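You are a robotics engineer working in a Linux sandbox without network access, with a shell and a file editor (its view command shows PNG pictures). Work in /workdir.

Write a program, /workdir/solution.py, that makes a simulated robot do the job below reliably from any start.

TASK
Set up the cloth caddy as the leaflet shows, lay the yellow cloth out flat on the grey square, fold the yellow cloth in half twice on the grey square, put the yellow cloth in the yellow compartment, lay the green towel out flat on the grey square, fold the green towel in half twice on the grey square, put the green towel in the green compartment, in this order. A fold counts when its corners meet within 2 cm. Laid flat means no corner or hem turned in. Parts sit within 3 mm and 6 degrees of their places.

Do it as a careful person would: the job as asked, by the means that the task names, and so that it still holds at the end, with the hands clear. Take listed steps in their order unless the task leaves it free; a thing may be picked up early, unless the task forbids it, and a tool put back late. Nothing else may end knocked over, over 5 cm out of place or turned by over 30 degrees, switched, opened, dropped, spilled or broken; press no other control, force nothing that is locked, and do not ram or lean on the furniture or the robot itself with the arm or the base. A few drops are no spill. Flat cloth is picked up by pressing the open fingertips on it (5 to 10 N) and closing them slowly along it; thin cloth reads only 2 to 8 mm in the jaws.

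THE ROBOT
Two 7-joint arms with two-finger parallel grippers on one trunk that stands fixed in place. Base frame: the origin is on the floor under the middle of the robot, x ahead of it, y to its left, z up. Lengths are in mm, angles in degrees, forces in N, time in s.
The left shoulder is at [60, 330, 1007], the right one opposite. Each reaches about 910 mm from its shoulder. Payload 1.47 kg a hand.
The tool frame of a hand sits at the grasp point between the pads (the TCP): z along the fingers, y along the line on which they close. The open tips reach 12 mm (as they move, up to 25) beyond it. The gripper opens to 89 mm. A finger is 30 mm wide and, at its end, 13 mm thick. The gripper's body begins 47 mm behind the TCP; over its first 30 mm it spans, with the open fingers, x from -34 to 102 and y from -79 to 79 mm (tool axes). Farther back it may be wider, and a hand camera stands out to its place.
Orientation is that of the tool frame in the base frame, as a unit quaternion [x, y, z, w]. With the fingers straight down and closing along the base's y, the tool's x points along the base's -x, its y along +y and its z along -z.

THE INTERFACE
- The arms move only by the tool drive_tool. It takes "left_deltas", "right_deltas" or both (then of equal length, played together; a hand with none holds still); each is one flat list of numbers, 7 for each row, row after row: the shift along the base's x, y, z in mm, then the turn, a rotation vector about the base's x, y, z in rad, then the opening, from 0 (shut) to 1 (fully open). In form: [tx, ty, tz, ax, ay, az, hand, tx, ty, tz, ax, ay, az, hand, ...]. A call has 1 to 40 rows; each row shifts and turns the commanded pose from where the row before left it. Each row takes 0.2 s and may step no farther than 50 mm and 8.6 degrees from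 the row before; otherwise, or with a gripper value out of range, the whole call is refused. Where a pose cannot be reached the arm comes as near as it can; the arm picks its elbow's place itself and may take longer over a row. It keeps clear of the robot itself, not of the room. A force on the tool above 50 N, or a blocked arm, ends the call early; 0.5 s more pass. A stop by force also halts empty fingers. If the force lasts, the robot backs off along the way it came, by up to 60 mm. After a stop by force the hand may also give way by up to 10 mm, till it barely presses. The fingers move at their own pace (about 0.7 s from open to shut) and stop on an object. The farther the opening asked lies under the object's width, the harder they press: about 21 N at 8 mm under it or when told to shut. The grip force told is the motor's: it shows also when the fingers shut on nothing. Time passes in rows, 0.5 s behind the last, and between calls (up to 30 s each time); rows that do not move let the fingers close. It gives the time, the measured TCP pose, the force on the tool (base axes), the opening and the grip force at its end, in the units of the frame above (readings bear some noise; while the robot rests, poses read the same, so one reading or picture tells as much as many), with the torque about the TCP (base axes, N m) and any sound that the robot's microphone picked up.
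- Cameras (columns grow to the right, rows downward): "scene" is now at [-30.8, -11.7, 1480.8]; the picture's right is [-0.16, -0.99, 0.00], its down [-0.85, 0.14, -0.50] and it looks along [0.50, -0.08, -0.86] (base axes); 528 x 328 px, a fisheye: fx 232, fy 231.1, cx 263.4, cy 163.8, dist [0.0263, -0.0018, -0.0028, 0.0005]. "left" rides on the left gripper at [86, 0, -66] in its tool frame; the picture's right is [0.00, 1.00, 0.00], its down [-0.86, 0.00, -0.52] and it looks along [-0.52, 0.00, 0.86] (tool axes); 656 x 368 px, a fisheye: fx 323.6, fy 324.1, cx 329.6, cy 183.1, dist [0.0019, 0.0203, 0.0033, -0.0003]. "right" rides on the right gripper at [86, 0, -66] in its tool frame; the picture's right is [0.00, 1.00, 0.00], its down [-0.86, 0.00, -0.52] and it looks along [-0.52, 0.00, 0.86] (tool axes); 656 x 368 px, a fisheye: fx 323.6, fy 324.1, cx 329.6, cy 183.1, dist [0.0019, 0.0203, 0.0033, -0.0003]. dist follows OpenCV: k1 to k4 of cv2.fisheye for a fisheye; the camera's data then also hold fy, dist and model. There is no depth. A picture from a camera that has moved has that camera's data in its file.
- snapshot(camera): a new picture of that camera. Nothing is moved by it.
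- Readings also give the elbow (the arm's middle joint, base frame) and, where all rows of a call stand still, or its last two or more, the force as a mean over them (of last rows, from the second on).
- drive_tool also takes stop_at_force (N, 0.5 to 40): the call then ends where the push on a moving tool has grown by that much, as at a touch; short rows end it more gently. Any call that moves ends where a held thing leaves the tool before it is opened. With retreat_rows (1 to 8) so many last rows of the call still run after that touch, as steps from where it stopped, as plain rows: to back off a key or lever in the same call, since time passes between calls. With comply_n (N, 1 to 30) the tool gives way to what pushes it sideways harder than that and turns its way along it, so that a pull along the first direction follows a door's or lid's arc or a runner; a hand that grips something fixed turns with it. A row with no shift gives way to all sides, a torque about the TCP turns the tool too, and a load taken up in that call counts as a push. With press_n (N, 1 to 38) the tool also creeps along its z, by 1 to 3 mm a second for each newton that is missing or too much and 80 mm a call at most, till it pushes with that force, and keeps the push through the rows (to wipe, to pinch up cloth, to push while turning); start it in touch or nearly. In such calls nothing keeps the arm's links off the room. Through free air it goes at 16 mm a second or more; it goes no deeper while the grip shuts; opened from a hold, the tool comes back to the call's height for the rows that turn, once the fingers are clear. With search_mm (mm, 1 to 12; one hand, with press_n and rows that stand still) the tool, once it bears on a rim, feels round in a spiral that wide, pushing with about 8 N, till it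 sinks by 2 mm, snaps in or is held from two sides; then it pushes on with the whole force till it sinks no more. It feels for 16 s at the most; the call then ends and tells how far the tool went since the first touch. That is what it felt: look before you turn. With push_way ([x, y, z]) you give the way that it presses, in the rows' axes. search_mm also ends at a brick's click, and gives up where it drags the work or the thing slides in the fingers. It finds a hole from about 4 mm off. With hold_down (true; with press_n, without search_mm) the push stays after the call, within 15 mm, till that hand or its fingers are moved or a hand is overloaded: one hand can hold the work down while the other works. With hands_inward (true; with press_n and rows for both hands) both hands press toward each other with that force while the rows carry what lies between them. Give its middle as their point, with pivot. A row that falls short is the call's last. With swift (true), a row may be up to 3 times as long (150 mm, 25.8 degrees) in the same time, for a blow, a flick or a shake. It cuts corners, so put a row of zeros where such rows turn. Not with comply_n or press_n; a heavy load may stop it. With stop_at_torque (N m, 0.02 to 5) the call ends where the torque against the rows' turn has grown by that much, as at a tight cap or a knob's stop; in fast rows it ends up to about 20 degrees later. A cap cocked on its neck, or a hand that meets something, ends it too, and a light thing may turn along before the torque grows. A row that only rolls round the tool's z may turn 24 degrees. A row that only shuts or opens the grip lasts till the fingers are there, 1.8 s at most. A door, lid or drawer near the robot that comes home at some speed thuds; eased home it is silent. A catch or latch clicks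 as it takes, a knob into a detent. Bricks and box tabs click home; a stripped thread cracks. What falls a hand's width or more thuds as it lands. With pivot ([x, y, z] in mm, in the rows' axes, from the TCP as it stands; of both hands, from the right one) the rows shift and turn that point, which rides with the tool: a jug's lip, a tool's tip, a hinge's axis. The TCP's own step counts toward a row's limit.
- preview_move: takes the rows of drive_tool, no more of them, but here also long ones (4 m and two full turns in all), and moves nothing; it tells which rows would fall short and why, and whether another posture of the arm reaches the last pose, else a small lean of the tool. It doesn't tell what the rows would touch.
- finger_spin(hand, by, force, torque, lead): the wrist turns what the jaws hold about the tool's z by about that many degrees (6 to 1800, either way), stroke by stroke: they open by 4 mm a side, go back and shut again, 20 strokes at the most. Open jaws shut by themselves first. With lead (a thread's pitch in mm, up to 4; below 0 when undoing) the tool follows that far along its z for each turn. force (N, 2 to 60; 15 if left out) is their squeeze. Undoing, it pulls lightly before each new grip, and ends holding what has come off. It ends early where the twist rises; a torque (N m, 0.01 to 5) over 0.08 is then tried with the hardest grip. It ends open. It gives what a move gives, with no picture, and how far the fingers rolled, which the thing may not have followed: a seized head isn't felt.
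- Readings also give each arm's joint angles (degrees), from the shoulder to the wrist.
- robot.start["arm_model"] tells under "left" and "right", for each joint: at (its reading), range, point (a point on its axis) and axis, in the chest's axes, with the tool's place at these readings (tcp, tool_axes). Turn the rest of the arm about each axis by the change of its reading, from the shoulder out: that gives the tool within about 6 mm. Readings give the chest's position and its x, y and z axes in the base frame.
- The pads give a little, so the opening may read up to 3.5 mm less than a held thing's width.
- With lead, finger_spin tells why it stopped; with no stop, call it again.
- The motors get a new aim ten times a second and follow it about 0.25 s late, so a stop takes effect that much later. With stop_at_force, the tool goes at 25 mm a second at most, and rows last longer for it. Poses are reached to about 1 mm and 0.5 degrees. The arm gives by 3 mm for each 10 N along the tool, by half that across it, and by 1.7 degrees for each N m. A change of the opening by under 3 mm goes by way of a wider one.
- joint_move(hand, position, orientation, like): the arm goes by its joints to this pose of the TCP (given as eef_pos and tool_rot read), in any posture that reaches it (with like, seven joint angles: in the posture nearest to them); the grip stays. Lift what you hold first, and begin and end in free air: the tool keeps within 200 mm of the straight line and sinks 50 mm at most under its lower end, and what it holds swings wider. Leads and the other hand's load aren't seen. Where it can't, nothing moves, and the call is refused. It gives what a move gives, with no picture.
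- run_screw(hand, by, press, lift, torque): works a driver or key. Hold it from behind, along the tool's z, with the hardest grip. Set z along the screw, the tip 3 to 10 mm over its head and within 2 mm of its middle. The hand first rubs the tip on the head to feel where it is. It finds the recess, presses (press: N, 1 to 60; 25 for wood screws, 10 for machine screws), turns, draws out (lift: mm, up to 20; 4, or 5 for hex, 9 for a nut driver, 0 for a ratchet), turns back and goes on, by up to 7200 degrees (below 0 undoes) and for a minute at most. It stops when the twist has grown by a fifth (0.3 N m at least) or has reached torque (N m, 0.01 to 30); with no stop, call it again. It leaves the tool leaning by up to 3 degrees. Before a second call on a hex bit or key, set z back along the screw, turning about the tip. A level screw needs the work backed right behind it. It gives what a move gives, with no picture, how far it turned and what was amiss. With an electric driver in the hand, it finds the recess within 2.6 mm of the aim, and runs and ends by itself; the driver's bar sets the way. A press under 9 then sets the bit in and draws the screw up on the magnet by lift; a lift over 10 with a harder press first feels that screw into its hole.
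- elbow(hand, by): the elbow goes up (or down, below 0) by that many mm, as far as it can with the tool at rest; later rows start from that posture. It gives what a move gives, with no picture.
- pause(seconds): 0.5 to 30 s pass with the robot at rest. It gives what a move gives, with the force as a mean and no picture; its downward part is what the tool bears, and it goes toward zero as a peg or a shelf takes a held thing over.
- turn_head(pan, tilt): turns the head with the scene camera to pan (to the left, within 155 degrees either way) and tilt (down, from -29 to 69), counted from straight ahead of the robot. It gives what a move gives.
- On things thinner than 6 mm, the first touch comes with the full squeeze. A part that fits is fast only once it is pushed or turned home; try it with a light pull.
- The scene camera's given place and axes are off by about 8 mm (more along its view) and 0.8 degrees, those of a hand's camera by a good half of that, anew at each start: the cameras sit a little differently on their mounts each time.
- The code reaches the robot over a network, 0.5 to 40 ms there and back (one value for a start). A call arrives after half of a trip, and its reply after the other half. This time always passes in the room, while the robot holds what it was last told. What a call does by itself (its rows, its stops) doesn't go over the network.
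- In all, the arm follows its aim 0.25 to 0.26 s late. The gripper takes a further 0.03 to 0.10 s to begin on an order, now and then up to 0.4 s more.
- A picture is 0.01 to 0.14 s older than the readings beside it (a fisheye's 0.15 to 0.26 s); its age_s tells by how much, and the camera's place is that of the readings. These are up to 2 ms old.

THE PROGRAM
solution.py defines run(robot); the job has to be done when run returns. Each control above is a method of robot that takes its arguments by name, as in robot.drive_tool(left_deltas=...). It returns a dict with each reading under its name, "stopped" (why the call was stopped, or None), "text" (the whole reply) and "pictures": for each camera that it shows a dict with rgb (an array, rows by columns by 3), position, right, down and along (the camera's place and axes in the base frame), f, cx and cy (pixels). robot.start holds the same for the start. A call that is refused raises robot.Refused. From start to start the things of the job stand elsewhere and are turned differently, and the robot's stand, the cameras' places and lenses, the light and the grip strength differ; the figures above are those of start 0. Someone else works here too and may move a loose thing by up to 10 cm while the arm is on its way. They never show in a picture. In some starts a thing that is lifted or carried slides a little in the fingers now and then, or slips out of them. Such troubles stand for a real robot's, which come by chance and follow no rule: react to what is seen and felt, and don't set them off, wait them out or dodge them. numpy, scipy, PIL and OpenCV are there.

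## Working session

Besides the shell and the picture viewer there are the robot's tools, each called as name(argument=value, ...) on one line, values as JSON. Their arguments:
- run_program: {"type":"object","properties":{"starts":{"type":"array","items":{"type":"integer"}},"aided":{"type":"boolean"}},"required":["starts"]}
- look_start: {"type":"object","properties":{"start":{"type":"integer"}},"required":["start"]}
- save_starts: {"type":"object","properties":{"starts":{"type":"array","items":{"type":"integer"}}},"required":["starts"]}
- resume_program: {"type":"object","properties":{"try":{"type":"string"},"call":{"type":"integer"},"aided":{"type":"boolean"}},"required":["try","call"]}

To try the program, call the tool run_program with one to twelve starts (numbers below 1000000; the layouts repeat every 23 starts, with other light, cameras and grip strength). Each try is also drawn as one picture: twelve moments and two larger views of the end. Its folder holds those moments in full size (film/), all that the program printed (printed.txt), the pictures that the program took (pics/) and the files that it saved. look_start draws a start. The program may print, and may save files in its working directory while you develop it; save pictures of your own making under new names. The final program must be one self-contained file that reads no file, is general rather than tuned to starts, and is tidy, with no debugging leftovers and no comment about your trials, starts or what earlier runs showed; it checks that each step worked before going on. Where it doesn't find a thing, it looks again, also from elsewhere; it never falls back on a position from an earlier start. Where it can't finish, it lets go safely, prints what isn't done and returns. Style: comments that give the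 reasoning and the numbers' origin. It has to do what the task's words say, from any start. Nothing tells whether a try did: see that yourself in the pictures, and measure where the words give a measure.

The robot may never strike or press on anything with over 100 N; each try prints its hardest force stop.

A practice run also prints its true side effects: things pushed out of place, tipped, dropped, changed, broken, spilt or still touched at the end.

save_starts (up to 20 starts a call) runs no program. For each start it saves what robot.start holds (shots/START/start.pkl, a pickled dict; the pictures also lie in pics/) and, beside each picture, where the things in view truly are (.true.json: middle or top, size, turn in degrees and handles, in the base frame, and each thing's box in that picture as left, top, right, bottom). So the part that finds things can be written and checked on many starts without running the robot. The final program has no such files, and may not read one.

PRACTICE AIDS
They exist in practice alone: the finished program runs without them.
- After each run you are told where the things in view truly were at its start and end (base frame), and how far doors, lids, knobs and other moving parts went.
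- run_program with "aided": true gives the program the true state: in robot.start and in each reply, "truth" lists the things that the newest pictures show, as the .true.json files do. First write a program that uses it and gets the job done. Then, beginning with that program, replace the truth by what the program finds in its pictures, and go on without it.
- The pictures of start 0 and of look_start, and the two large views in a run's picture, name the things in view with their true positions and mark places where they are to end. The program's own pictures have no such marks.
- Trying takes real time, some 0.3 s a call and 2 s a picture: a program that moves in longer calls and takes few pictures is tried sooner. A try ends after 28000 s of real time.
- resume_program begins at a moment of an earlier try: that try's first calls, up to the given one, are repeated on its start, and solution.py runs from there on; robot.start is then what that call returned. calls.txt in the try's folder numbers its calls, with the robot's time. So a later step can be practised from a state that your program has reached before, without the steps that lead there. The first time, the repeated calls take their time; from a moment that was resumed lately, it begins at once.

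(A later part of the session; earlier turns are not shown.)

View /workdir/dev/sn.png

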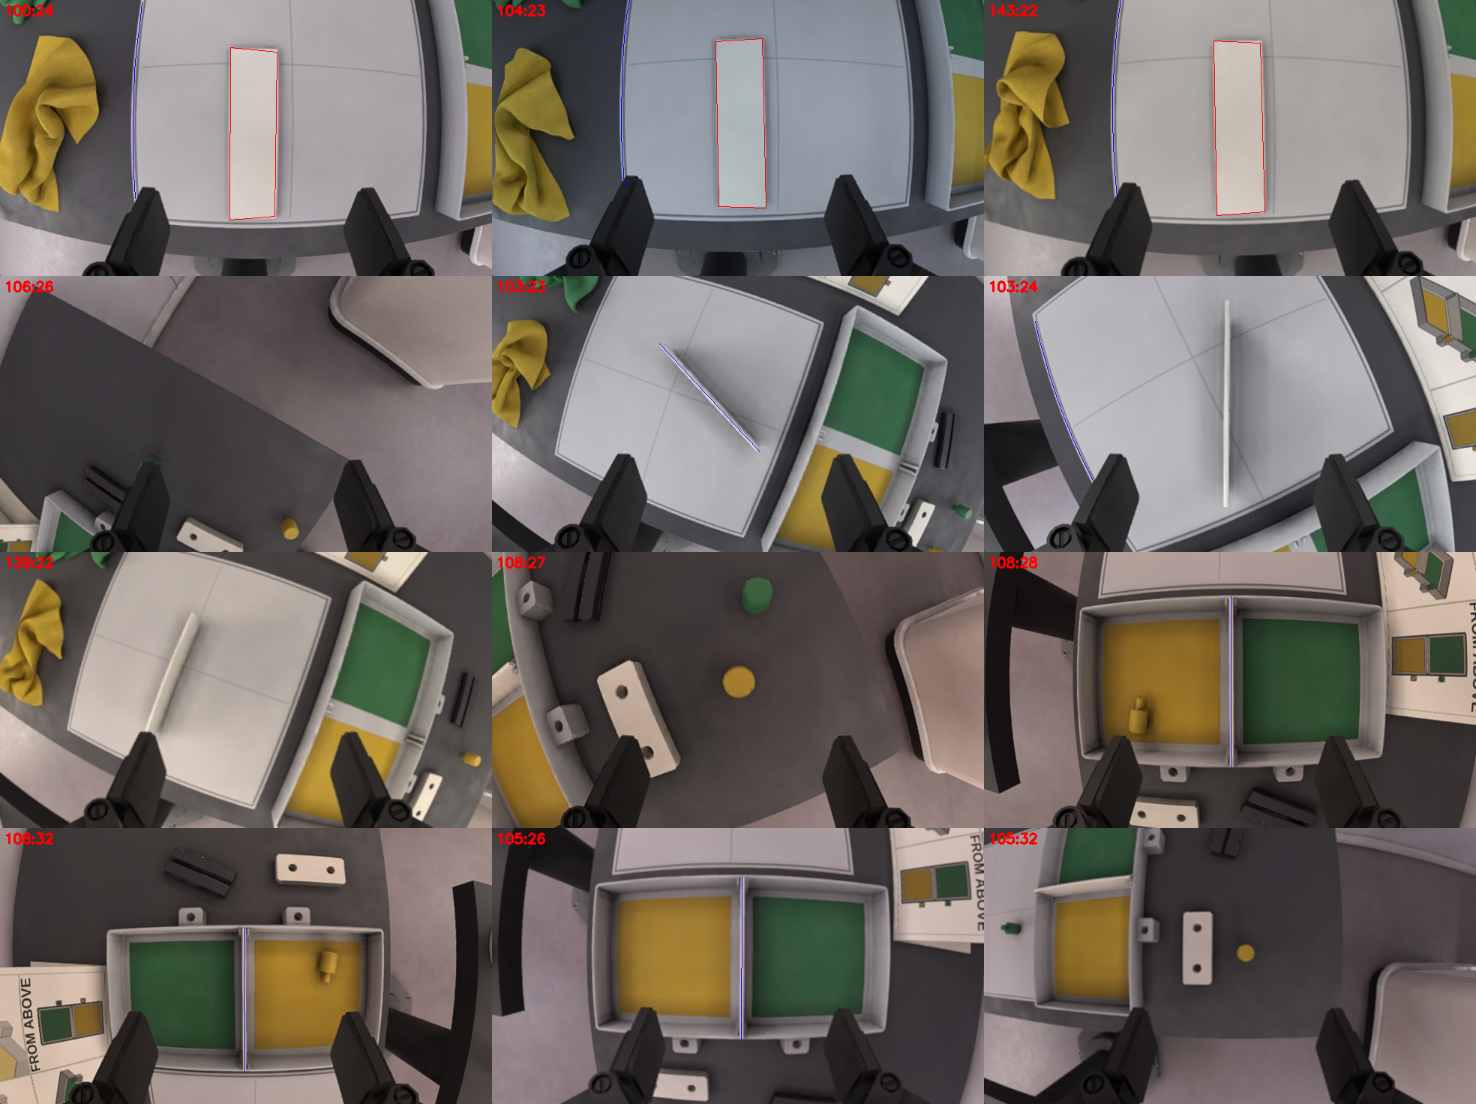

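```bash
cd /workdir; ls; ls src dev; wc -l src/*.py; cat dev/mk.sh
```

```text
__pycache__
dev
pics
runs
shots
solution.py
src
start0
dev:
args.txt
base.py
c1.py
c2.py
c3.py
c4.py
c5.py
cal.py
cl.py
cl2.py
cl3.py
cl4.py
cl5.py
e1.py
e10.py
e11.py
e2.py
e3.py
e4.py
e5.py
e6.py
e7.py
e8.py
e9.py
kin.py
lg.sh
lib.py
m.png
m2.py
m3.py
m4.py
m5.py
m6.py
m7.py
m_a.png
mk.sh
mock.py
mont.py
o
p3_v28.py
p3_v33.py
p4_v26.py
p4_v27.py
p4_v28.py
p4_v29.py
p4_v30.py
p4_v31.py
p4_v33.py
p5_mid.py
p5_v27.py
p5_v28.py
p5_v29.py
p5_v30.py
p5_v31.py
p5_v33.py
sc.py
scenes0.png
scenes1.png
sn.png
sn.py
sn139.png
sn143.png
sn144.png
solution_v30.py
summ.py
t.png
t1.py
t10.py
t11.py
t12.py
t13.py
t14.py
t2.png
t2.py
t20.py
t21.py
t22.py
t23.py
t24.py
t25.py
t26.py
t27.py
t3.py
t30.py
t4.py
t5.py
t6.py
t7.py
t8.py
t9.py
tc.py
tc2.py
tr.py
ts.py
tsq.py
tun.py
v1.py
v2.py
v3.py
v4.py
v5.py
vis.py
xs.py

src:
m_caddy.py
m_cloth.py
m_drop.py
m_ins.py
m_peel.py
m_scoop.py
m_servo.py
m_stow.py
p1_motion.py
p2_vision.py
p3_caddy.py
p4_cloth.py
p5_fold.py
x_stow.py
    14 src/m_caddy.py
    18 src/m_cloth.py
    47 src/m_drop.py
    42 src/m_ins.py
    96 src/m_peel.py
    77 src/m_scoop.py
    24 src/m_servo.py
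   110 src/m_stow.py
   295 src/p1_motion.py
   196 src/p2_vision.py
   582 src/p3_caddy.py
   620 src/p4_cloth.py
   311 src/p5_fold.py
    55 src/x_stow.py
  2487 total
#!/bin/bash
cat "$@" > /workdir/solution.py
python3 -m pyflakes /workdir/solution.py 2>/dev/null || python3 -c "import ast;ast.parse(open('/workdir/solution.py').read())"
```

```bash
cd /workdir/src; cat p3_caddy.py
```

```text
# ---------------------------------------------------------------- the caddy and its parts

# Sizes measured in calibrated pictures. The caddy's own x runs from its yellow to its green end.
END = {'yellow': -1, 'green': 1}
FLOOR, WALL = 4, 45
INNER = 89                                  # from a compartment's middle to its walls
PATCH_AT, PATCH_HALF = 93.3, (79, 78)       # the compartments' coloured floors
SOCKET_AT, SOCKET_TOP = (70, -107), 32      # the sockets are on the outside of one long wall
DIVIDER_LONG, DIVIDER_HIGH = 178, 50
REST_FLOOR = 5                              # the divider stands this high in its slotted rest
HEAD_RADIUS, HEAD_LONG, STEM_RADIUS, PEG_LONG = 11, 26, 5, 42


class Caddy:
    def __init__(self, centre, turn):
        self.centre, self.turn = centre, turn

    def point(self, x, y):
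        return self.centre + x * heading(self.turn) + y * heading(self.turn + 90)

    def compartment(self, colour):
        return self.point(END[colour] * PATCH_AT, 0)

    def socket(self, colour):
        return self.point(END[colour] * SOCKET_AT[0], SOCKET_AT[1])

    def covers(self, xy, margin=0):
        """Whether xy lies within the outer walls, which measure 376 by 188."""
        d = xy - self.centre
        return (np.abs(d @ heading(self.turn)) < 188 + margin) & (np.abs(d @ heading(self.turn + 90)) < 94 + margin)

    def near_wall(self, xy, margin):
        return self.covers(xy, margin) & ~self.covers(xy, -margin - 4)


def spot_caddy(view, near, reach):
    """A yellow and a green patch side by side, at the distance of the caddy's floors."""
    grid = Grid(near, reach, 2.5)
    found = [[grid.middle(blob) for blob in grid.blobs(view.plan(view.colourness(colour), grid, FLOOR) > 0.5, 9000, 36000)]
             for colour in END]
    pairs = [(abs(norm(green - yellow) - 2 * PATCH_AT), yellow, green) for yellow in found[0] for green in found[1]]
    for off, yellow, green in sorted(pairs, key=lambda pair: pair[0]):
        # Between the floors runs a light strip; between two heaps of cloth there is dark table.
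        strip = view.sample(view.whiteness(), np.linspace(yellow, green, 60)[None], FLOOR)
        if off < 30 and strip.max() > 0.45 * np.percentile(view.whiteness(), 90):
            return Caddy((yellow + green) / 2, bearing(green - yellow))
    return None


def fit_caddy(view, caddy):
    """Places the caddy by the eight edges of its coloured floors."""
    x = np.r_[caddy.centre, caddy.turn]
    for reach in (14, 4):
        edges = []
        for colour in END:
            for side in (0, 90, 180, 270):
                out, half = heading(x[2] + side), PATCH_HALF[side // 90 % 2]
                starts = Caddy(x[:2], x[2]).compartment(colour) + out * half
                starts = starts + np.linspace(-68, 68, 18)[:, None] * heading(x[2] + side + 90)
                edges.append((colour, side, half, view.onto(view.edge(view.chroma(colour), starts, FLOOR, out, reach), FLOOR)))
        # The fourth unknown, a scale, takes up what the camera's height is off by.
        fit = least_squares(lambda x: np.concatenate([
            (x[:2] + (points - x[:2]) * x[3] - Caddy(x[:2], x[2]).compartment(colour)) @ heading(x[2] + side) - half
            for colour, side, half, points in edges]), np.r_[x, 1], loss='cauchy', f_scale=reach / 8)
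        x = fit.x[:3]
    log('caddy', np.round(fit.x, 3).tolist(), np.median(np.abs(fit.fun)), len(fit.fun))  #D
    return Caddy(x[:2], x[2]) if len(fit.fun) > 40 and np.median(np.abs(fit.fun)) < 1 else None


def find_caddy(arms, known=None):
    """Measures the caddy from above its middle, where its walls hide none of its floor."""
    def guesses():
        yield known
        for scene in scene_views(arms):
            yield spot_caddy(scene, vec(620, 0), (330, 800))

    for caddy in guesses():
        for _ in range(3 if caddy else 0):
            view = arms.look(R, caddy.centre, 300, easy_yaw(R, caddy.centre, caddy.turn + 270))
            caddy = spot_caddy(view, caddy.centre, 330)
            caddy = caddy and fit_caddy(view, caddy)
            if caddy is None:
                break
            if norm(caddy.centre - view.eye[:2]) < 30:
                return caddy
    raise Failed('the caddy was not found')


def search_views(arms, caddy):
    """Pictures of the table round the caddy, first of the side on which its parts are laid out."""
    for x, y, yaw in ((0, -230, 90), (80, -230, 180), (-110, -230, 180), (0, -60, 90), (-40, -400, 120), (0, 200, 200)):
        p = caddy.centre + (x, y)
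        yield arms.look(R, p, 340, easy_yaw(R, p, yaw))


@dataclass
class Divider:
    middle: np.ndarray      # of what is uppermost: its top edge or, if it has fallen, a face
    along: np.ndarray
    fallen: bool = False

    def yaw(self, hand):
        return easy_yaw(hand, self.middle, bearing(self.along), 180)


def spot_top_edge(view, caddy):
    """The standing divider, a thin line paler than all next to it, and the width of what shows of it."""
    top = REST_FLOOR + DIVIDER_HIGH
    grid = Grid(view.eye, (view.eye[2] - top) * 0.9, 0.5)
    pale = view.plan(view.paleness(), grid, top)
    for level in (0.7, 0.86):   # the first places its ends better, the second parts it from light ground
        mask = (pale > level * ndi.maximum_filter(pale, 13)) & (pale > 0.55 * pale.max())
        for blob in grid.blobs(mask, 300, 9000):
            middle, length, width, angle = oblong(grid.points[blob])
            if abs(length - DIVIDER_LONG) < 12 and width < 35 and not caddy.near_wall(middle, 15):
                log('divider', level, middle, length, width, angle)  #D
                return Divider(at(middle, top), at(heading(angle), 0)), width
    return None, np.inf


def fit_face(view, rays, start):
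    """Fits a place and three angles, such that the rays meet the edges of the divider's face."""
    def misses(x):
        axes = Rot.from_euler('ZYX', x[3:], degrees=True).as_matrix()
        eye, d = (view.eye - x[:3]) @ axes, rays @ axes
        return np.max(np.abs(eye[:2] - d[:, :2] * eye[2] / d[:, 2:]) - (DIVIDER_LONG / 2, DIVIDER_HIGH / 2), 1)

    fit = least_squares(misses, start, loss='soft_l1', f_scale=0.5, max_nfev=40)
    return np.abs(fit.fun).mean(), fit.x


def spot_face(view):
    """The fallen divider: a pale oblong, at whatever level of brightness it parts from the ground."""
    grid, fits = Grid(view.eye, view.eye[2] * 0.9), []
    seen = ndi.binary_erosion(view.plan(np.ones(view.rgb.shape[:2], np.float32), grid, WALL / 2) > 0.99, iterations=2)
    # Strips under 11 wide, such as the caddy's rims, are cut off.
    pale = ndi.grey_opening(cv2.blur(view.plan(view.paleness(), grid, WALL / 2), (3, 3)), 11)
    for level in np.r_[0.5, 0.6, 0.65, 0.7:0.97:0.025] * pale.max():
        for blob in grid.blobs(pale > level, 2500, 14000):
            middle, length, width, angle = oblong(grid.points[blob])
            if seen[blob].all() and 2.8 < length / width < 12 and blob.sum() > 0.8 * length * width:
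                outline = grid.points[blob & ~ndi.binary_erosion(blob)][::3]
                rays = np.c_[outline, np.full(len(outline), WALL / 2)] - view.eye
                fits.append(fit_face(view, rays, np.r_[middle, WALL / 2, angle, 0, 0]))
    # It can lie no higher than on the caddy's walls.
    fits = [(miss, x) for miss, x in fits if miss < 1 and -8 < x[2] < WALL + 15]
    if not fits:
        return None
    miss, x = min(fits, key=lambda fit: fit[0])
    log('face', miss, x, len(fits))  #D
    return Divider(x[:3], Rot.from_euler('ZY', x[3:5], degrees=True).apply([1, 0, 0]), fallen=True)


def find_divider(arms, caddy, known=None):
    """Looks from straight above it, in the attitude in which the hand will grip, till two pictures agree."""
    def guesses():
        yield known
        for view in search_views(arms, caddy):
            yield spot_top_edge(view, caddy)[0] or spot_face(view)

    for divider in guesses():
        for _ in range(4 if divider else 0):
            before, view = divider.middle, arms.look(R, divider.middle, 250, divider.yaw(R))
            divider, width = spot_top_edge(view, caddy)
            if width > 7:
                divider = spot_face(view) or divider
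            if divider is None:
                break
            if norm((divider.middle - before)[:2]) < 6 and (width <= 7 or divider.fallen):
                return divider
    raise Failed('the divider was not found')


def holding_divider(p, bottom, yaw):
    """The hand's pose on the divider. The ends of the fingers go 26 below its top, 8 above the rest."""
    return tips_at(at(p, bottom + DIVIDER_HIGH - 26), attitude(yaw, CAMERA_LEAN, yaw + 180))


def insert_divider(arms, caddy):
    """Slips the held divider into its slots, one end first. True if it went down to the floor.

    It has 1 mm of play at each end, no more than the arm's steps. So one lower corner dips into its
    slot well clear of the wall and then slides up to the wall; that leaves all the play to the other.
    """
    yaw = easy_yaw(R, caddy.centre, caddy.turn + 270)
    axis = at(heading(caddy.turn), 0)

    def pose(x, y, z, tilt, turn=0):
        corner = at(caddy.point(x, y - DIVIDER_LONG / 2), z)
        return swung(swung(holding_divider(caddy.point(x, y), z, yaw), corner, axis, tilt), corner, UP, turn)

    for x in (0, 1.5, -1.5, 3, -3):
        if not arms.settle(R, *pose(x, 4, WALL + 14, 7)):
            return False
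        entered = arms.move(R, *pose(x, 4, WALL - 7, 7), step=1.5, stop_at_force=3)
        log('  dip', x, entered, arms.place(R) - pose(x, 4, WALL, 7)[0], arms.last['right_ft_force'], arms.last['right_wrist_torque'])  #D
        if entered:
            break
    else:
        return False
    # Aimed 2 beyond the wall, the corner keeps bearing on it: the caddy gives way at 3 N.
    for turn in (0, 0.6, -0.6, 0, 1.2, -1.2):
        arms.move(R, *pose(x, -3, WALL - 7, 7, turn), step=2, wait=1)
        level = pose(x, -3.5, WALL - 7, 0, turn)
        arms.path([{R: level}, {R: pose(x, -3.5, WALL - 14, 0, turn)}], step=1.2, stop_at_force=4)
        log('  level', turn, arms.last['stopped'] is None, arms.place(R) - pose(x, -3.5, WALL, 0)[0], arms.a[R], arms.last['right_ft_force'], arms.last['right_wrist_torque'])  #D
        # Level and 6 below the rim, the other end is in, even if the slots' rubbing stopped the hand.
        if norm(arms.a[R][1:] - level[1][1:]) < 0.8 and arms.place(R)[2] < level[0][2] + 1:
            for _ in range(2):
                arms.move(R, *pose(x, -2.5, FLOOR - 2, 0, turn), step=3, stop_at_force=6)
                log('  down', arms.place(R) - pose(x, -2.5, FLOOR, 0)[0], arms.last['right_ft_force'], arms.last['right_wrist_torque'])  #D
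                if arms.place(R)[2] < level[0][2] - 20:
                    return True
            return False
    return False


def take_divider(arms, divider):
    # The fingers keep the lean of the look, so the camera's errors are the same as over the caddy.
    bottom = divider.middle[2] - DIVIDER_HIGH
    arms.settle(R, *holding_divider(divider.middle, bottom + 40, divider.yaw(R)), 30)
    if arms.move(R, *holding_divider(divider.middle, bottom, divider.yaw(R)), stop_at_force=5):
        arms.grip([R], 0)
    log('  grip', arms.opening(R), arms.last['right_ft_force'], arms.last['right_wrist_torque'], arms.place(R) - arms.p[R])  #D
    arms.rise([R], 16, step=6)
    arms.rise([R], 85)


def stand_divider_in_caddy(arms, caddy):
    """It may have slid or swivelled in the fingers. Pushed level on the coloured floors, it can be seen and gripped afresh."""
    yaw = easy_yaw(R, caddy.centre, caddy.turn + 180)
    arms.path([{R: holding_divider(caddy.centre, bottom, yaw)} for bottom in (110, 45)])
    arms.move(R, arms.p[R] - 48 * UP, stop_at_force=3)
    arms.press(R, 12, 10)
    log('  levelled', arms.place(R) - holding_divider(caddy.centre, FLOOR, yaw)[0], arms.last['right_ft_force'], arms.last['right_wrist_torque'])  #D
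    arms.grip([R], 30)
    arms.lift_off([R], 70, 12)
    return Divider(at(caddy.centre, FLOOR + DIVIDER_HIGH), at(heading(caddy.turn), 0))


def common_ground(square):
    """A place on the square, which is still empty, that both hands reach well."""
    return square + (-70, 40)


def pinch_divider(arms, hand, p, yaw):
    """Lifts the fallen divider across its width at p. Returns the hand's place and turn at the grip, or None."""
    a = attitude(yaw, lean_to_reach(hand, p, yaw + 180), yaw + 180)
    arms.path([{hand: (*tips_at(at(p, 110), a), DIVIDER_HIGH + 14), OTHER[hand]: PARK[OTHER[hand]]}])
    arms.settle(hand, *tips_at(at(p, max(p[2] + 20, WALL + 8)), a))
    if not arms.move(hand, *tips_at(p - 16 * UP, a), stop_at_force=3):
        arms.press(hand, 3, 2)
    depth = tips_at(p, a)[0][2] - arms.place(hand)[2]
    if depth > 0:
        arms.path([{hand: (None, None, jaw)} for jaw in (DIVIDER_HIGH + 7, DIVIDER_HIGH, 0)], wait=2)
    log('  pinch divider', hand, p, a, 'depth', depth, arms.opening(hand), arms.place(hand), arms.last[hand + '_ft_force'])  #D
    if abs(arms.opening(hand) - DIVIDER_HIGH) > 5:
        arms.grip([hand], DIVIDER_HIGH + 14)
    grip = arms.place(hand), arms.turned(hand)
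    arms.lift_off([hand], 100, 5)
    return grip if arms.holds(hand) else None


def lay_divider_on_square(arms, divider, caddy, square):
    """Takes the fallen divider to where both hands reach it. Returns where it should now be."""
    yaw, across = divider.yaw(R), heading(divider.yaw(R) + 90)
    for off in (0, 35, -35, 60, -60):
        p = divider.middle + off * divider.along
        fingers = np.array([p[:2] + 38 * side * across + 12 * end * heading(yaw) for side in (-1, 1) for end in (-1, 1)])
        if caddy.near_wall(fingers, 7).any() or lean_to_reach(R, p, yaw + 180) > 20:
            continue
        if pinch_divider(arms, R, p, yaw):
            # Turned to lie along x, and level again if it lay on a slope.
            slope = np.degrees(np.arcsin(divider.along[2])) * np.sign(divider.along[:2] @ heading(yaw))
            a = attitude(180, max(norm(arms.a[R][1:]) + slope, -12), 0)
            goal = common_ground(square) - (off * divider.along[:2] @ heading(yaw), 0)
            arms.path([{R: tips_at(at(goal, z), a)} for z in (120, 35)], step=30)
            arms.move(R, *tips_at(at(goal, -5), a), stop_at_force=3)
            log('  laid divider', arms.place(R), arms.opening(R))  #D
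            arms.grip([R], DIVIDER_HIGH + 20)
            arms.rise([R], 90)
            return Divider(at(common_ground(square), 4), vec(1, 0, 0), fallen=True)
    # There is no room for a finger beside it, or it is too far out: a fingertip on it draws it clear.
    p = divider.middle
    way = across * np.sign(across @ (caddy.centre - p[:2])) * (1 if caddy.covers(p[:2]) else -1)
    if radius(R, p) > WRIST_REACH:
        way = -heading(azimuth(R, p))
    a = attitude(180 + azimuth(R, p), lean_to_reach(R, p, azimuth(R, p)), azimuth(R, p))
    log('  drag divider', p, way)  #D
    arms.path([{R: (*tips_at(at(p, z), a), 0)} for z in (110, WALL + 20)])
    arms.move(R, *tips_at(p - 10 * UP, a), stop_at_force=3)
    arms.move(R, arms.p[R] + 30 * at(way, 0), step=5, press_n=4, push_way=[0, 0, -1])
    arms.lift_off([R], 100, 4)
    return divider


def raise_divider(arms, divider, square):
    """The left hand lifts the flat divider by its far end, and the right one takes it from there by its faces.

    Each hand leans 45 degrees outward; the right one's body, leaning back, keeps clear of the far end.
    """
    middle, yaw, x_axis = at(divider.middle, 2), divider.yaw(L), vec(1, 0, 0)
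    grip = pinch_divider(arms, L, at(middle[:2] - 65 * heading(yaw), 4), yaw)
    if grip is None:
        return
    # Where the divider's middle is in the hand; the grip has centred it across its width.
    offset = grip[1].inv().apply(middle - grip[0]) * (1, 0, 1)
    meeting, a = at(common_ground(square), 110), attitude(180, 45, -90)

    def right(above):
        return swung(holding_divider(meeting, meeting[2] - DIVIDER_HIGH / 2 + above, 180), meeting, x_axis, 45)

    arms.settle(L, meeting - rotation(a).apply(offset), a)
    arms.path([{R: (*right(130), 30)}])
    if arms.holds(L) and arms.settle(R, *right(45)) and arms.move(R, *right(0), stop_at_force=5):
        arms.grip([R], 0)
    log('  handover', offset, arms.opening(L), arms.opening(R), arms.last['left_ft_force'], arms.last['right_ft_force'], arms.place(R) - right(0)[0])  #D
    cv2.imwrite(f'peek{arms.shots:03d}hand.png', arms.view('scene').rgb[..., ::-1])  #D
    if not arms.holds(R):
        # It goes back on the table for another try.
        arms.path([{R: right(130)}, {R: PARK[R]}])
        arms.path([{L: tips_at(at(meeting + 65 * x_axis, z), attitude(180))} for z in (110, 20)])
        arms.move(L, arms.p[L] - 25 * UP, stop_at_force=3)
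    arms.grip([L], DIVIDER_HIGH + 20)
    arms.path([{L: (arms.p[L] - 80 * rotation(arms.a[L]).apply(UP),)}, {L: PARK[L]}])


def push_divider_home(arms, caddy):
    """A push near each end sends it home and tells by how much its top is still too high there."""
    top = FLOOR + DIVIDER_HIGH
    return vec(*(arms.feel(R, at(caddy.point(0, y), top), attitude(180 + caddy.turn), 10) for y in (50, -50))) - top


def set_divider(arms, caddy, square):
    divider, inserted = None, False
    for _ in range(20):
        if arms.holds(R):
            caddy = find_caddy(arms, caddy)
            inserted = arms.holds(R) and insert_divider(arms, caddy)
            if inserted:
                arms.grip([R], 24)
            arms.rise([R], 65, step=15)
            divider = stand_divider_in_caddy(arms, caddy) if arms.holds(R) else None
            caddy = find_caddy(arms, caddy)     # it is light, and a touch may have shifted it
        if not inserted:
            divider = find_divider(arms, caddy, divider)
            # It may have fallen into its place.
            inserted = (not divider.fallen and norm(divider.middle[:2] - caddy.centre) < 4
                        and abs(wrap(bearing(divider.along) - caddy.turn - 90, 180)) < 2)
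        if inserted:
            proud, inserted = push_divider_home(arms, caddy), False
            if np.abs(proud).max() < 3:
                return caddy
            if proud.min() > -3:
                arms.grip([R], 30)
                take_divider(arms, Divider(at(caddy.centre, FLOOR + DIVIDER_HIGH + proud.mean()), at(heading(caddy.turn + 90), 0)))
        elif not divider.fallen:
            take_divider(arms, divider)
        elif norm(divider.middle[:2] - common_ground(square)) < 40 and abs(divider.along[0]) > 0.9:
            raise_divider(arms, divider, square)
        else:
            divider = lay_divider_on_square(arms, divider, caddy, square)
    raise Failed('the divider is not in its slots')


def peg_outlines(view, colour):
    """The outlines (pixels) of all patches of that colour that are about as large as a peg."""
    chroma = view.chroma(colour)
    labels, _ = ndi.label(view.colourness(colour) > 0.5)
    for k, box in enumerate(ndi.find_objects(labels), 1):
        corner = np.array([box[1].start, box[0].start]) - 4
        end = np.array([box[1].stop, box[0].stop]) + 4
        if corner.min() < 0 or end[0] > labels.shape[1] or end[1] > labels.shape[0] or not 16 < (end - corner).max() < 170:
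            continue
        # Enlarged four times and cut halfway up each edge, for a fraction of a pixel.
        part = np.s_[corner[1]:end[1], corner[0]:end[0]]
        near = ndi.binary_dilation(labels[part] == k, iterations=2)
        large = cv2.resize(chroma[part] * near, None, fx=4, fy=4, interpolation=cv2.INTER_CUBIC)
        mask = (large > ndi.maximum_filter(large, 17) / 2) & (large > large.max() / 5)
        line = max(cv2.findContours(mask.astype(np.uint8), cv2.RETR_EXTERNAL, cv2.CHAIN_APPROX_NONE)[0], key=len)
        yield (line[::max(1, len(line) // 50), 0] + 0.5) / 4 - 0.5 + corner


def fit_peg(view, pixels, pose, start):
    """Fits pose(x) = (middle of the head's top, axis toward the stem) so that the outline's rays graze the peg."""
    rays = view.ray(pixels)

    def misses(x):
        top, axis = pose(x)
        depths = (rays @ (top + PEG_LONG / 2 * axis - view.eye))[:, None] + np.arange(-26, 26.1, 0.5)
        q = view.eye + depths[..., None] * rays[:, None] - top
        along = q @ axis
        across = norm(q - along[..., None] * axis)
        gaps = []
        for thick, long in ((HEAD_RADIUS, HEAD_LONG), (STEM_RADIUS, PEG_LONG)):
            u, w = across - thick, np.maximum(-along, along - long)
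            gaps.append(np.minimum(np.maximum(u, w), 0) + np.hypot(np.maximum(u, 0), np.maximum(w, 0)))
        return np.min(gaps, (0, 2))

    fit = least_squares(misses, start, loss='soft_l1', f_scale=0.5, diff_step=None, max_nfev=25)
    return (np.abs(fit.fun).mean(), *pose(fit.x))


def spot_peg(view, colour, caddy):
    """The peg as (top, axis), on its stem, its head or its side, whichever explains an outline best."""
    fits = []
    for pixels in peg_outlines(view, colour):
        p = view.onto(pixels.mean(0), 20)
        area = cv2.contourArea(view.onto(pixels, 20).astype(np.float32))
        if not 200 < area < 1700 or norm(p - view.eye[:2]) > 1.1 * view.eye[2]:
            continue
        ground = FLOOR * caddy.covers(p)
        standing = [(ground + PEG_LONG, -1), (ground, 1)]
        if norm(p - caddy.socket(colour)) < 35:
            standing.append((SOCKET_TOP + HEAD_LONG, -1))
        fits += [fit_peg(view, pixels, lambda x: (at(x, z), up * UP), view.onto(pixels.mean(0), z + 13 * up)) for z, up in standing]
        z = ground + HEAD_RADIUS
        p, _, _, angle = oblong(view.onto(pixels, z))
        fits += [fit_peg(view, pixels, lambda x: (at(x, z), at(heading(x[2]), 0)), np.r_[p - 20 * heading(way), way])
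                 for way in angle + np.arange(0, 360, 90)]
    if not fits:
        return None
    miss, top, axis = min(fits, key=lambda fit: fit[0])
    log('peg', colour, miss, top, axis, np.round([f[0] for f in fits], 2).tolist())  #D
    return (top, axis) if miss < 1.2 else None


def on_stem(axis):
    return axis[2] < -0.5


def on_head(axis):
    return axis[2] > 0.5


def find_peg(arms, colour, caddy, known=None):
    """Looks at the peg from close above until a picture confirms the one before."""
    def guesses():
        yield known
        for view in search_views(arms, caddy):
            yield spot_peg(view, colour, caddy)

    for peg in guesses():
        for _ in range(3 if peg else 0):
            middle = peg[0] + HEAD_LONG / 2 * peg[1]
            peg = spot_peg(arms.look(R, middle, 210, easy_yaw(R, middle, 180 + azimuth(R, middle))), colour, caddy)
            if peg is None:
                break
            if norm(peg[0][:2] + HEAD_LONG / 2 * peg[1][:2] - middle[:2]) < 15:
                return peg
    raise Failed(f'the {colour} peg was not found')


def grip_peg(arms, p, a):
    """Comes down with the ends of the fingers to p, grips and lifts. True if the head is in the jaws."""
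    arms.path([{R: (*tips_at(at(p, 90), a), 38)}])
    arms.settle(R, *tips_at(p + 32 * UP, a))
    if arms.move(R, *tips_at(p, a), stop_at_force=4):
        arms.grip([R], 0)
    log('  grip', arms.opening(R), arms.last['right_ft_force'], arms.place(R) - arms.p[R])  #D
    if not abs(arms.opening(R) - 2 * HEAD_RADIUS) < 5:
        arms.grip([R], 38)
    arms.rise([R], 85, step=30, wait=1)
    return arms.holds(R)


def set_down(arms, p, a):
    """Lowers the held peg till it touches, with the ends of the fingers at about p, and lets go."""
    if arms.path([{R: tips_at(at(p, p[2] + 70), a)}]) and arms.settle(R, *tips_at(p + 12 * UP, a)):
        arms.move(R, *tips_at(p - 2 * UP, a), step=1, stop_at_force=2.5)
    log('  set down', arms.place(R) - tips_at(p, a)[0], arms.opening(R), arms.last['right_ft_force'])  #D
    arms.grip([R], 40)
    arms.rise([R], 70, step=25)


def free_ground(square):
    """A place on the square, which is still empty, where the right hand can lean either way."""
    return square - (110, 100)


def lay_peg_on_square(arms, top, axis, square):
    """Takes a fallen peg to free ground, stem pointing away, where the hand has room to lean far over."""
    p = top + 17 * axis     # between the head's middle and the peg's, to stay clear of things at either end
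    yaw = easy_yaw(R, p, bearing(axis), 180)
    a = attitude(yaw, lean_to_reach(R, p, yaw + 180), yaw + 180)
    low = 2 + 15 * np.sin(np.radians(norm(a[1:])))     # a finger's lower corner, 15 from its middle, stays 2 high
    ground = top[2] if on_head(axis) else top[2] - HEAD_RADIUS
    if not grip_peg(arms, at(p, ground + low), a):
        return None
    # Of the two ways round, one would wind the wrist to its stop; a peg turned 50 degrees off serves too.
    goal = square
    way = min((azimuth(R, goal) + off for off in (0, 50, -50)),
              key=lambda way: max(abs(wrap(yaw + way - bearing(axis) - 180 - azimuth(R, goal))), 131))
    yaw = easy_yaw(R, goal, yaw + way - bearing(axis))
    set_down(arms, at(goal, low), attitude(yaw, norm(a[1:]), yaw + 180))
    return at(goal - 17 * heading(way), HEAD_RADIUS), at(heading(way), 0)


def tip_peg(arms, top, axis, square):
    """Turns the peg from its side onto its stem, or from its head onto its side.

    The quarter turn is split: 58 degrees at the grip, and 32 after it, when the camera is the low side.
    """
    yaw = easy_yaw(R, top, 180 + (azimuth(R, top) if on_head(axis) else bearing(axis)))
    if not grip_peg(arms, at(top + 14 * axis, 15), attitude(yaw, 58, yaw + 180)):
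        return None
    goal = free_ground(square)
    yaw = 180 + azimuth(R, goal)
    set_down(arms, at(goal - 4 * heading(yaw), HEAD_RADIUS if on_head(axis) else PEG_LONG - 14), attitude(yaw, 32, yaw))
    return at(goal, PEG_LONG), -UP


def insert_peg(arms, caddy, colour, holding):
    """Lowers the held peg's stem into its socket. True if it went in."""
    # The fingers close along the wall, and lean toward it if they lean at all.
    socket = caddy.socket(colour)
    yaw = easy_yaw(R, socket, caddy.turn + 270)

    def stem_at(depth):
        return tips_at(*holding(at(socket, SOCKET_TOP - depth + PEG_LONG), yaw))

    def depth():
        return stem_at(0)[0][2] - arms.place(R)[2]

    above = arms.move(R, *stem_at(-45), wait=1) and arms.move(R, *stem_at(-12), stop_at_force=4)
    if not (above and arms.settle(R, *stem_at(-12)) and arms.holds(R)):
        return False
    # The hole has 0.5 of play and no chamfer, so mostly the stem meets the rim and has to feel for it.
    arms.move(R, *stem_at(11), step=1.5, stop_at_force=3)
    touched = depth()
    log('  plumb', arms.place(R) - stem_at(0)[0], arms.last['right_ft_force'])  #D
    if touched < 7:
        arms.press(R, 6, search_mm=4)
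        log('  searched', arms.place(R) - stem_at(0)[0], arms.last['right_ft_force'], arms.opening(R))  #D
        return depth() > touched + 7
    arms.move(R, *stem_at(PEG_LONG - HEAD_LONG), step=1.5, stop_at_force=4)
    return True


def carry_peg_to_socket(arms, top, caddy, colour, square):
    """Returns the caddy as last measured and where the peg should now be, if that is known."""
    lean = lean_to_reach(R, top, azimuth(R, top))

    def holding(top, yaw):
        # Nearly the whole head lies between the pads, or it would swivel there. They sit 5 off its
        # middle, which keeps their edges off the caddy's wall.
        return top - 21 * UP + 5 * at(heading(yaw), 0), attitude(yaw, lean, yaw + 180)

    if not grip_peg(arms, *holding(top, 180 + azimuth(R, top))):
        return caddy, None
    for _ in range(2):
        inserted = insert_peg(arms, caddy, colour, holding)
        if inserted:
            arms.grip([R], 34)
        arms.rise([R], 70, step=20)
        caddy = find_caddy(arms, caddy)     # it is light, and a touch may have shifted it
        if inserted or not arms.holds(R):
            return caddy, (at(caddy.socket(colour), SOCKET_TOP + HEAD_LONG), -UP)
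    # The peg may have turned in the fingers: put down, it can be gripped afresh.
    top = at(free_ground(square), PEG_LONG)
    set_down(arms, *holding(top, 180 + azimuth(R, top)))
    return caddy, (top, -UP)


def set_peg(arms, colour, caddy, square):
    peg = None
    for _ in range(15):
        top, axis = find_peg(arms, colour, caddy, peg)
        if on_stem(axis):
            seat = at(caddy.socket(colour), SOCKET_TOP + HEAD_LONG)
            if norm(top[:2] - seat[:2]) < 5:
                top[2] = arms.feel(R, seat, attitude(180 + caddy.turn), 10)
                if abs(top[2] - seat[2]) < 2.5:
                    return caddy
            caddy, peg = carry_peg_to_socket(arms, top, caddy, colour, square)
        elif np.abs(top[:2] - square).max() < SQUARE - 60 and (on_head(axis) or abs(wrap(bearing(axis) - azimuth(R, top))) < 70):
            peg = tip_peg(arms, top, axis, square)
        else:
            peg = lay_peg_on_square(arms, top, axis, square)
    raise Failed(f'the {colour} peg is not in its socket')
```

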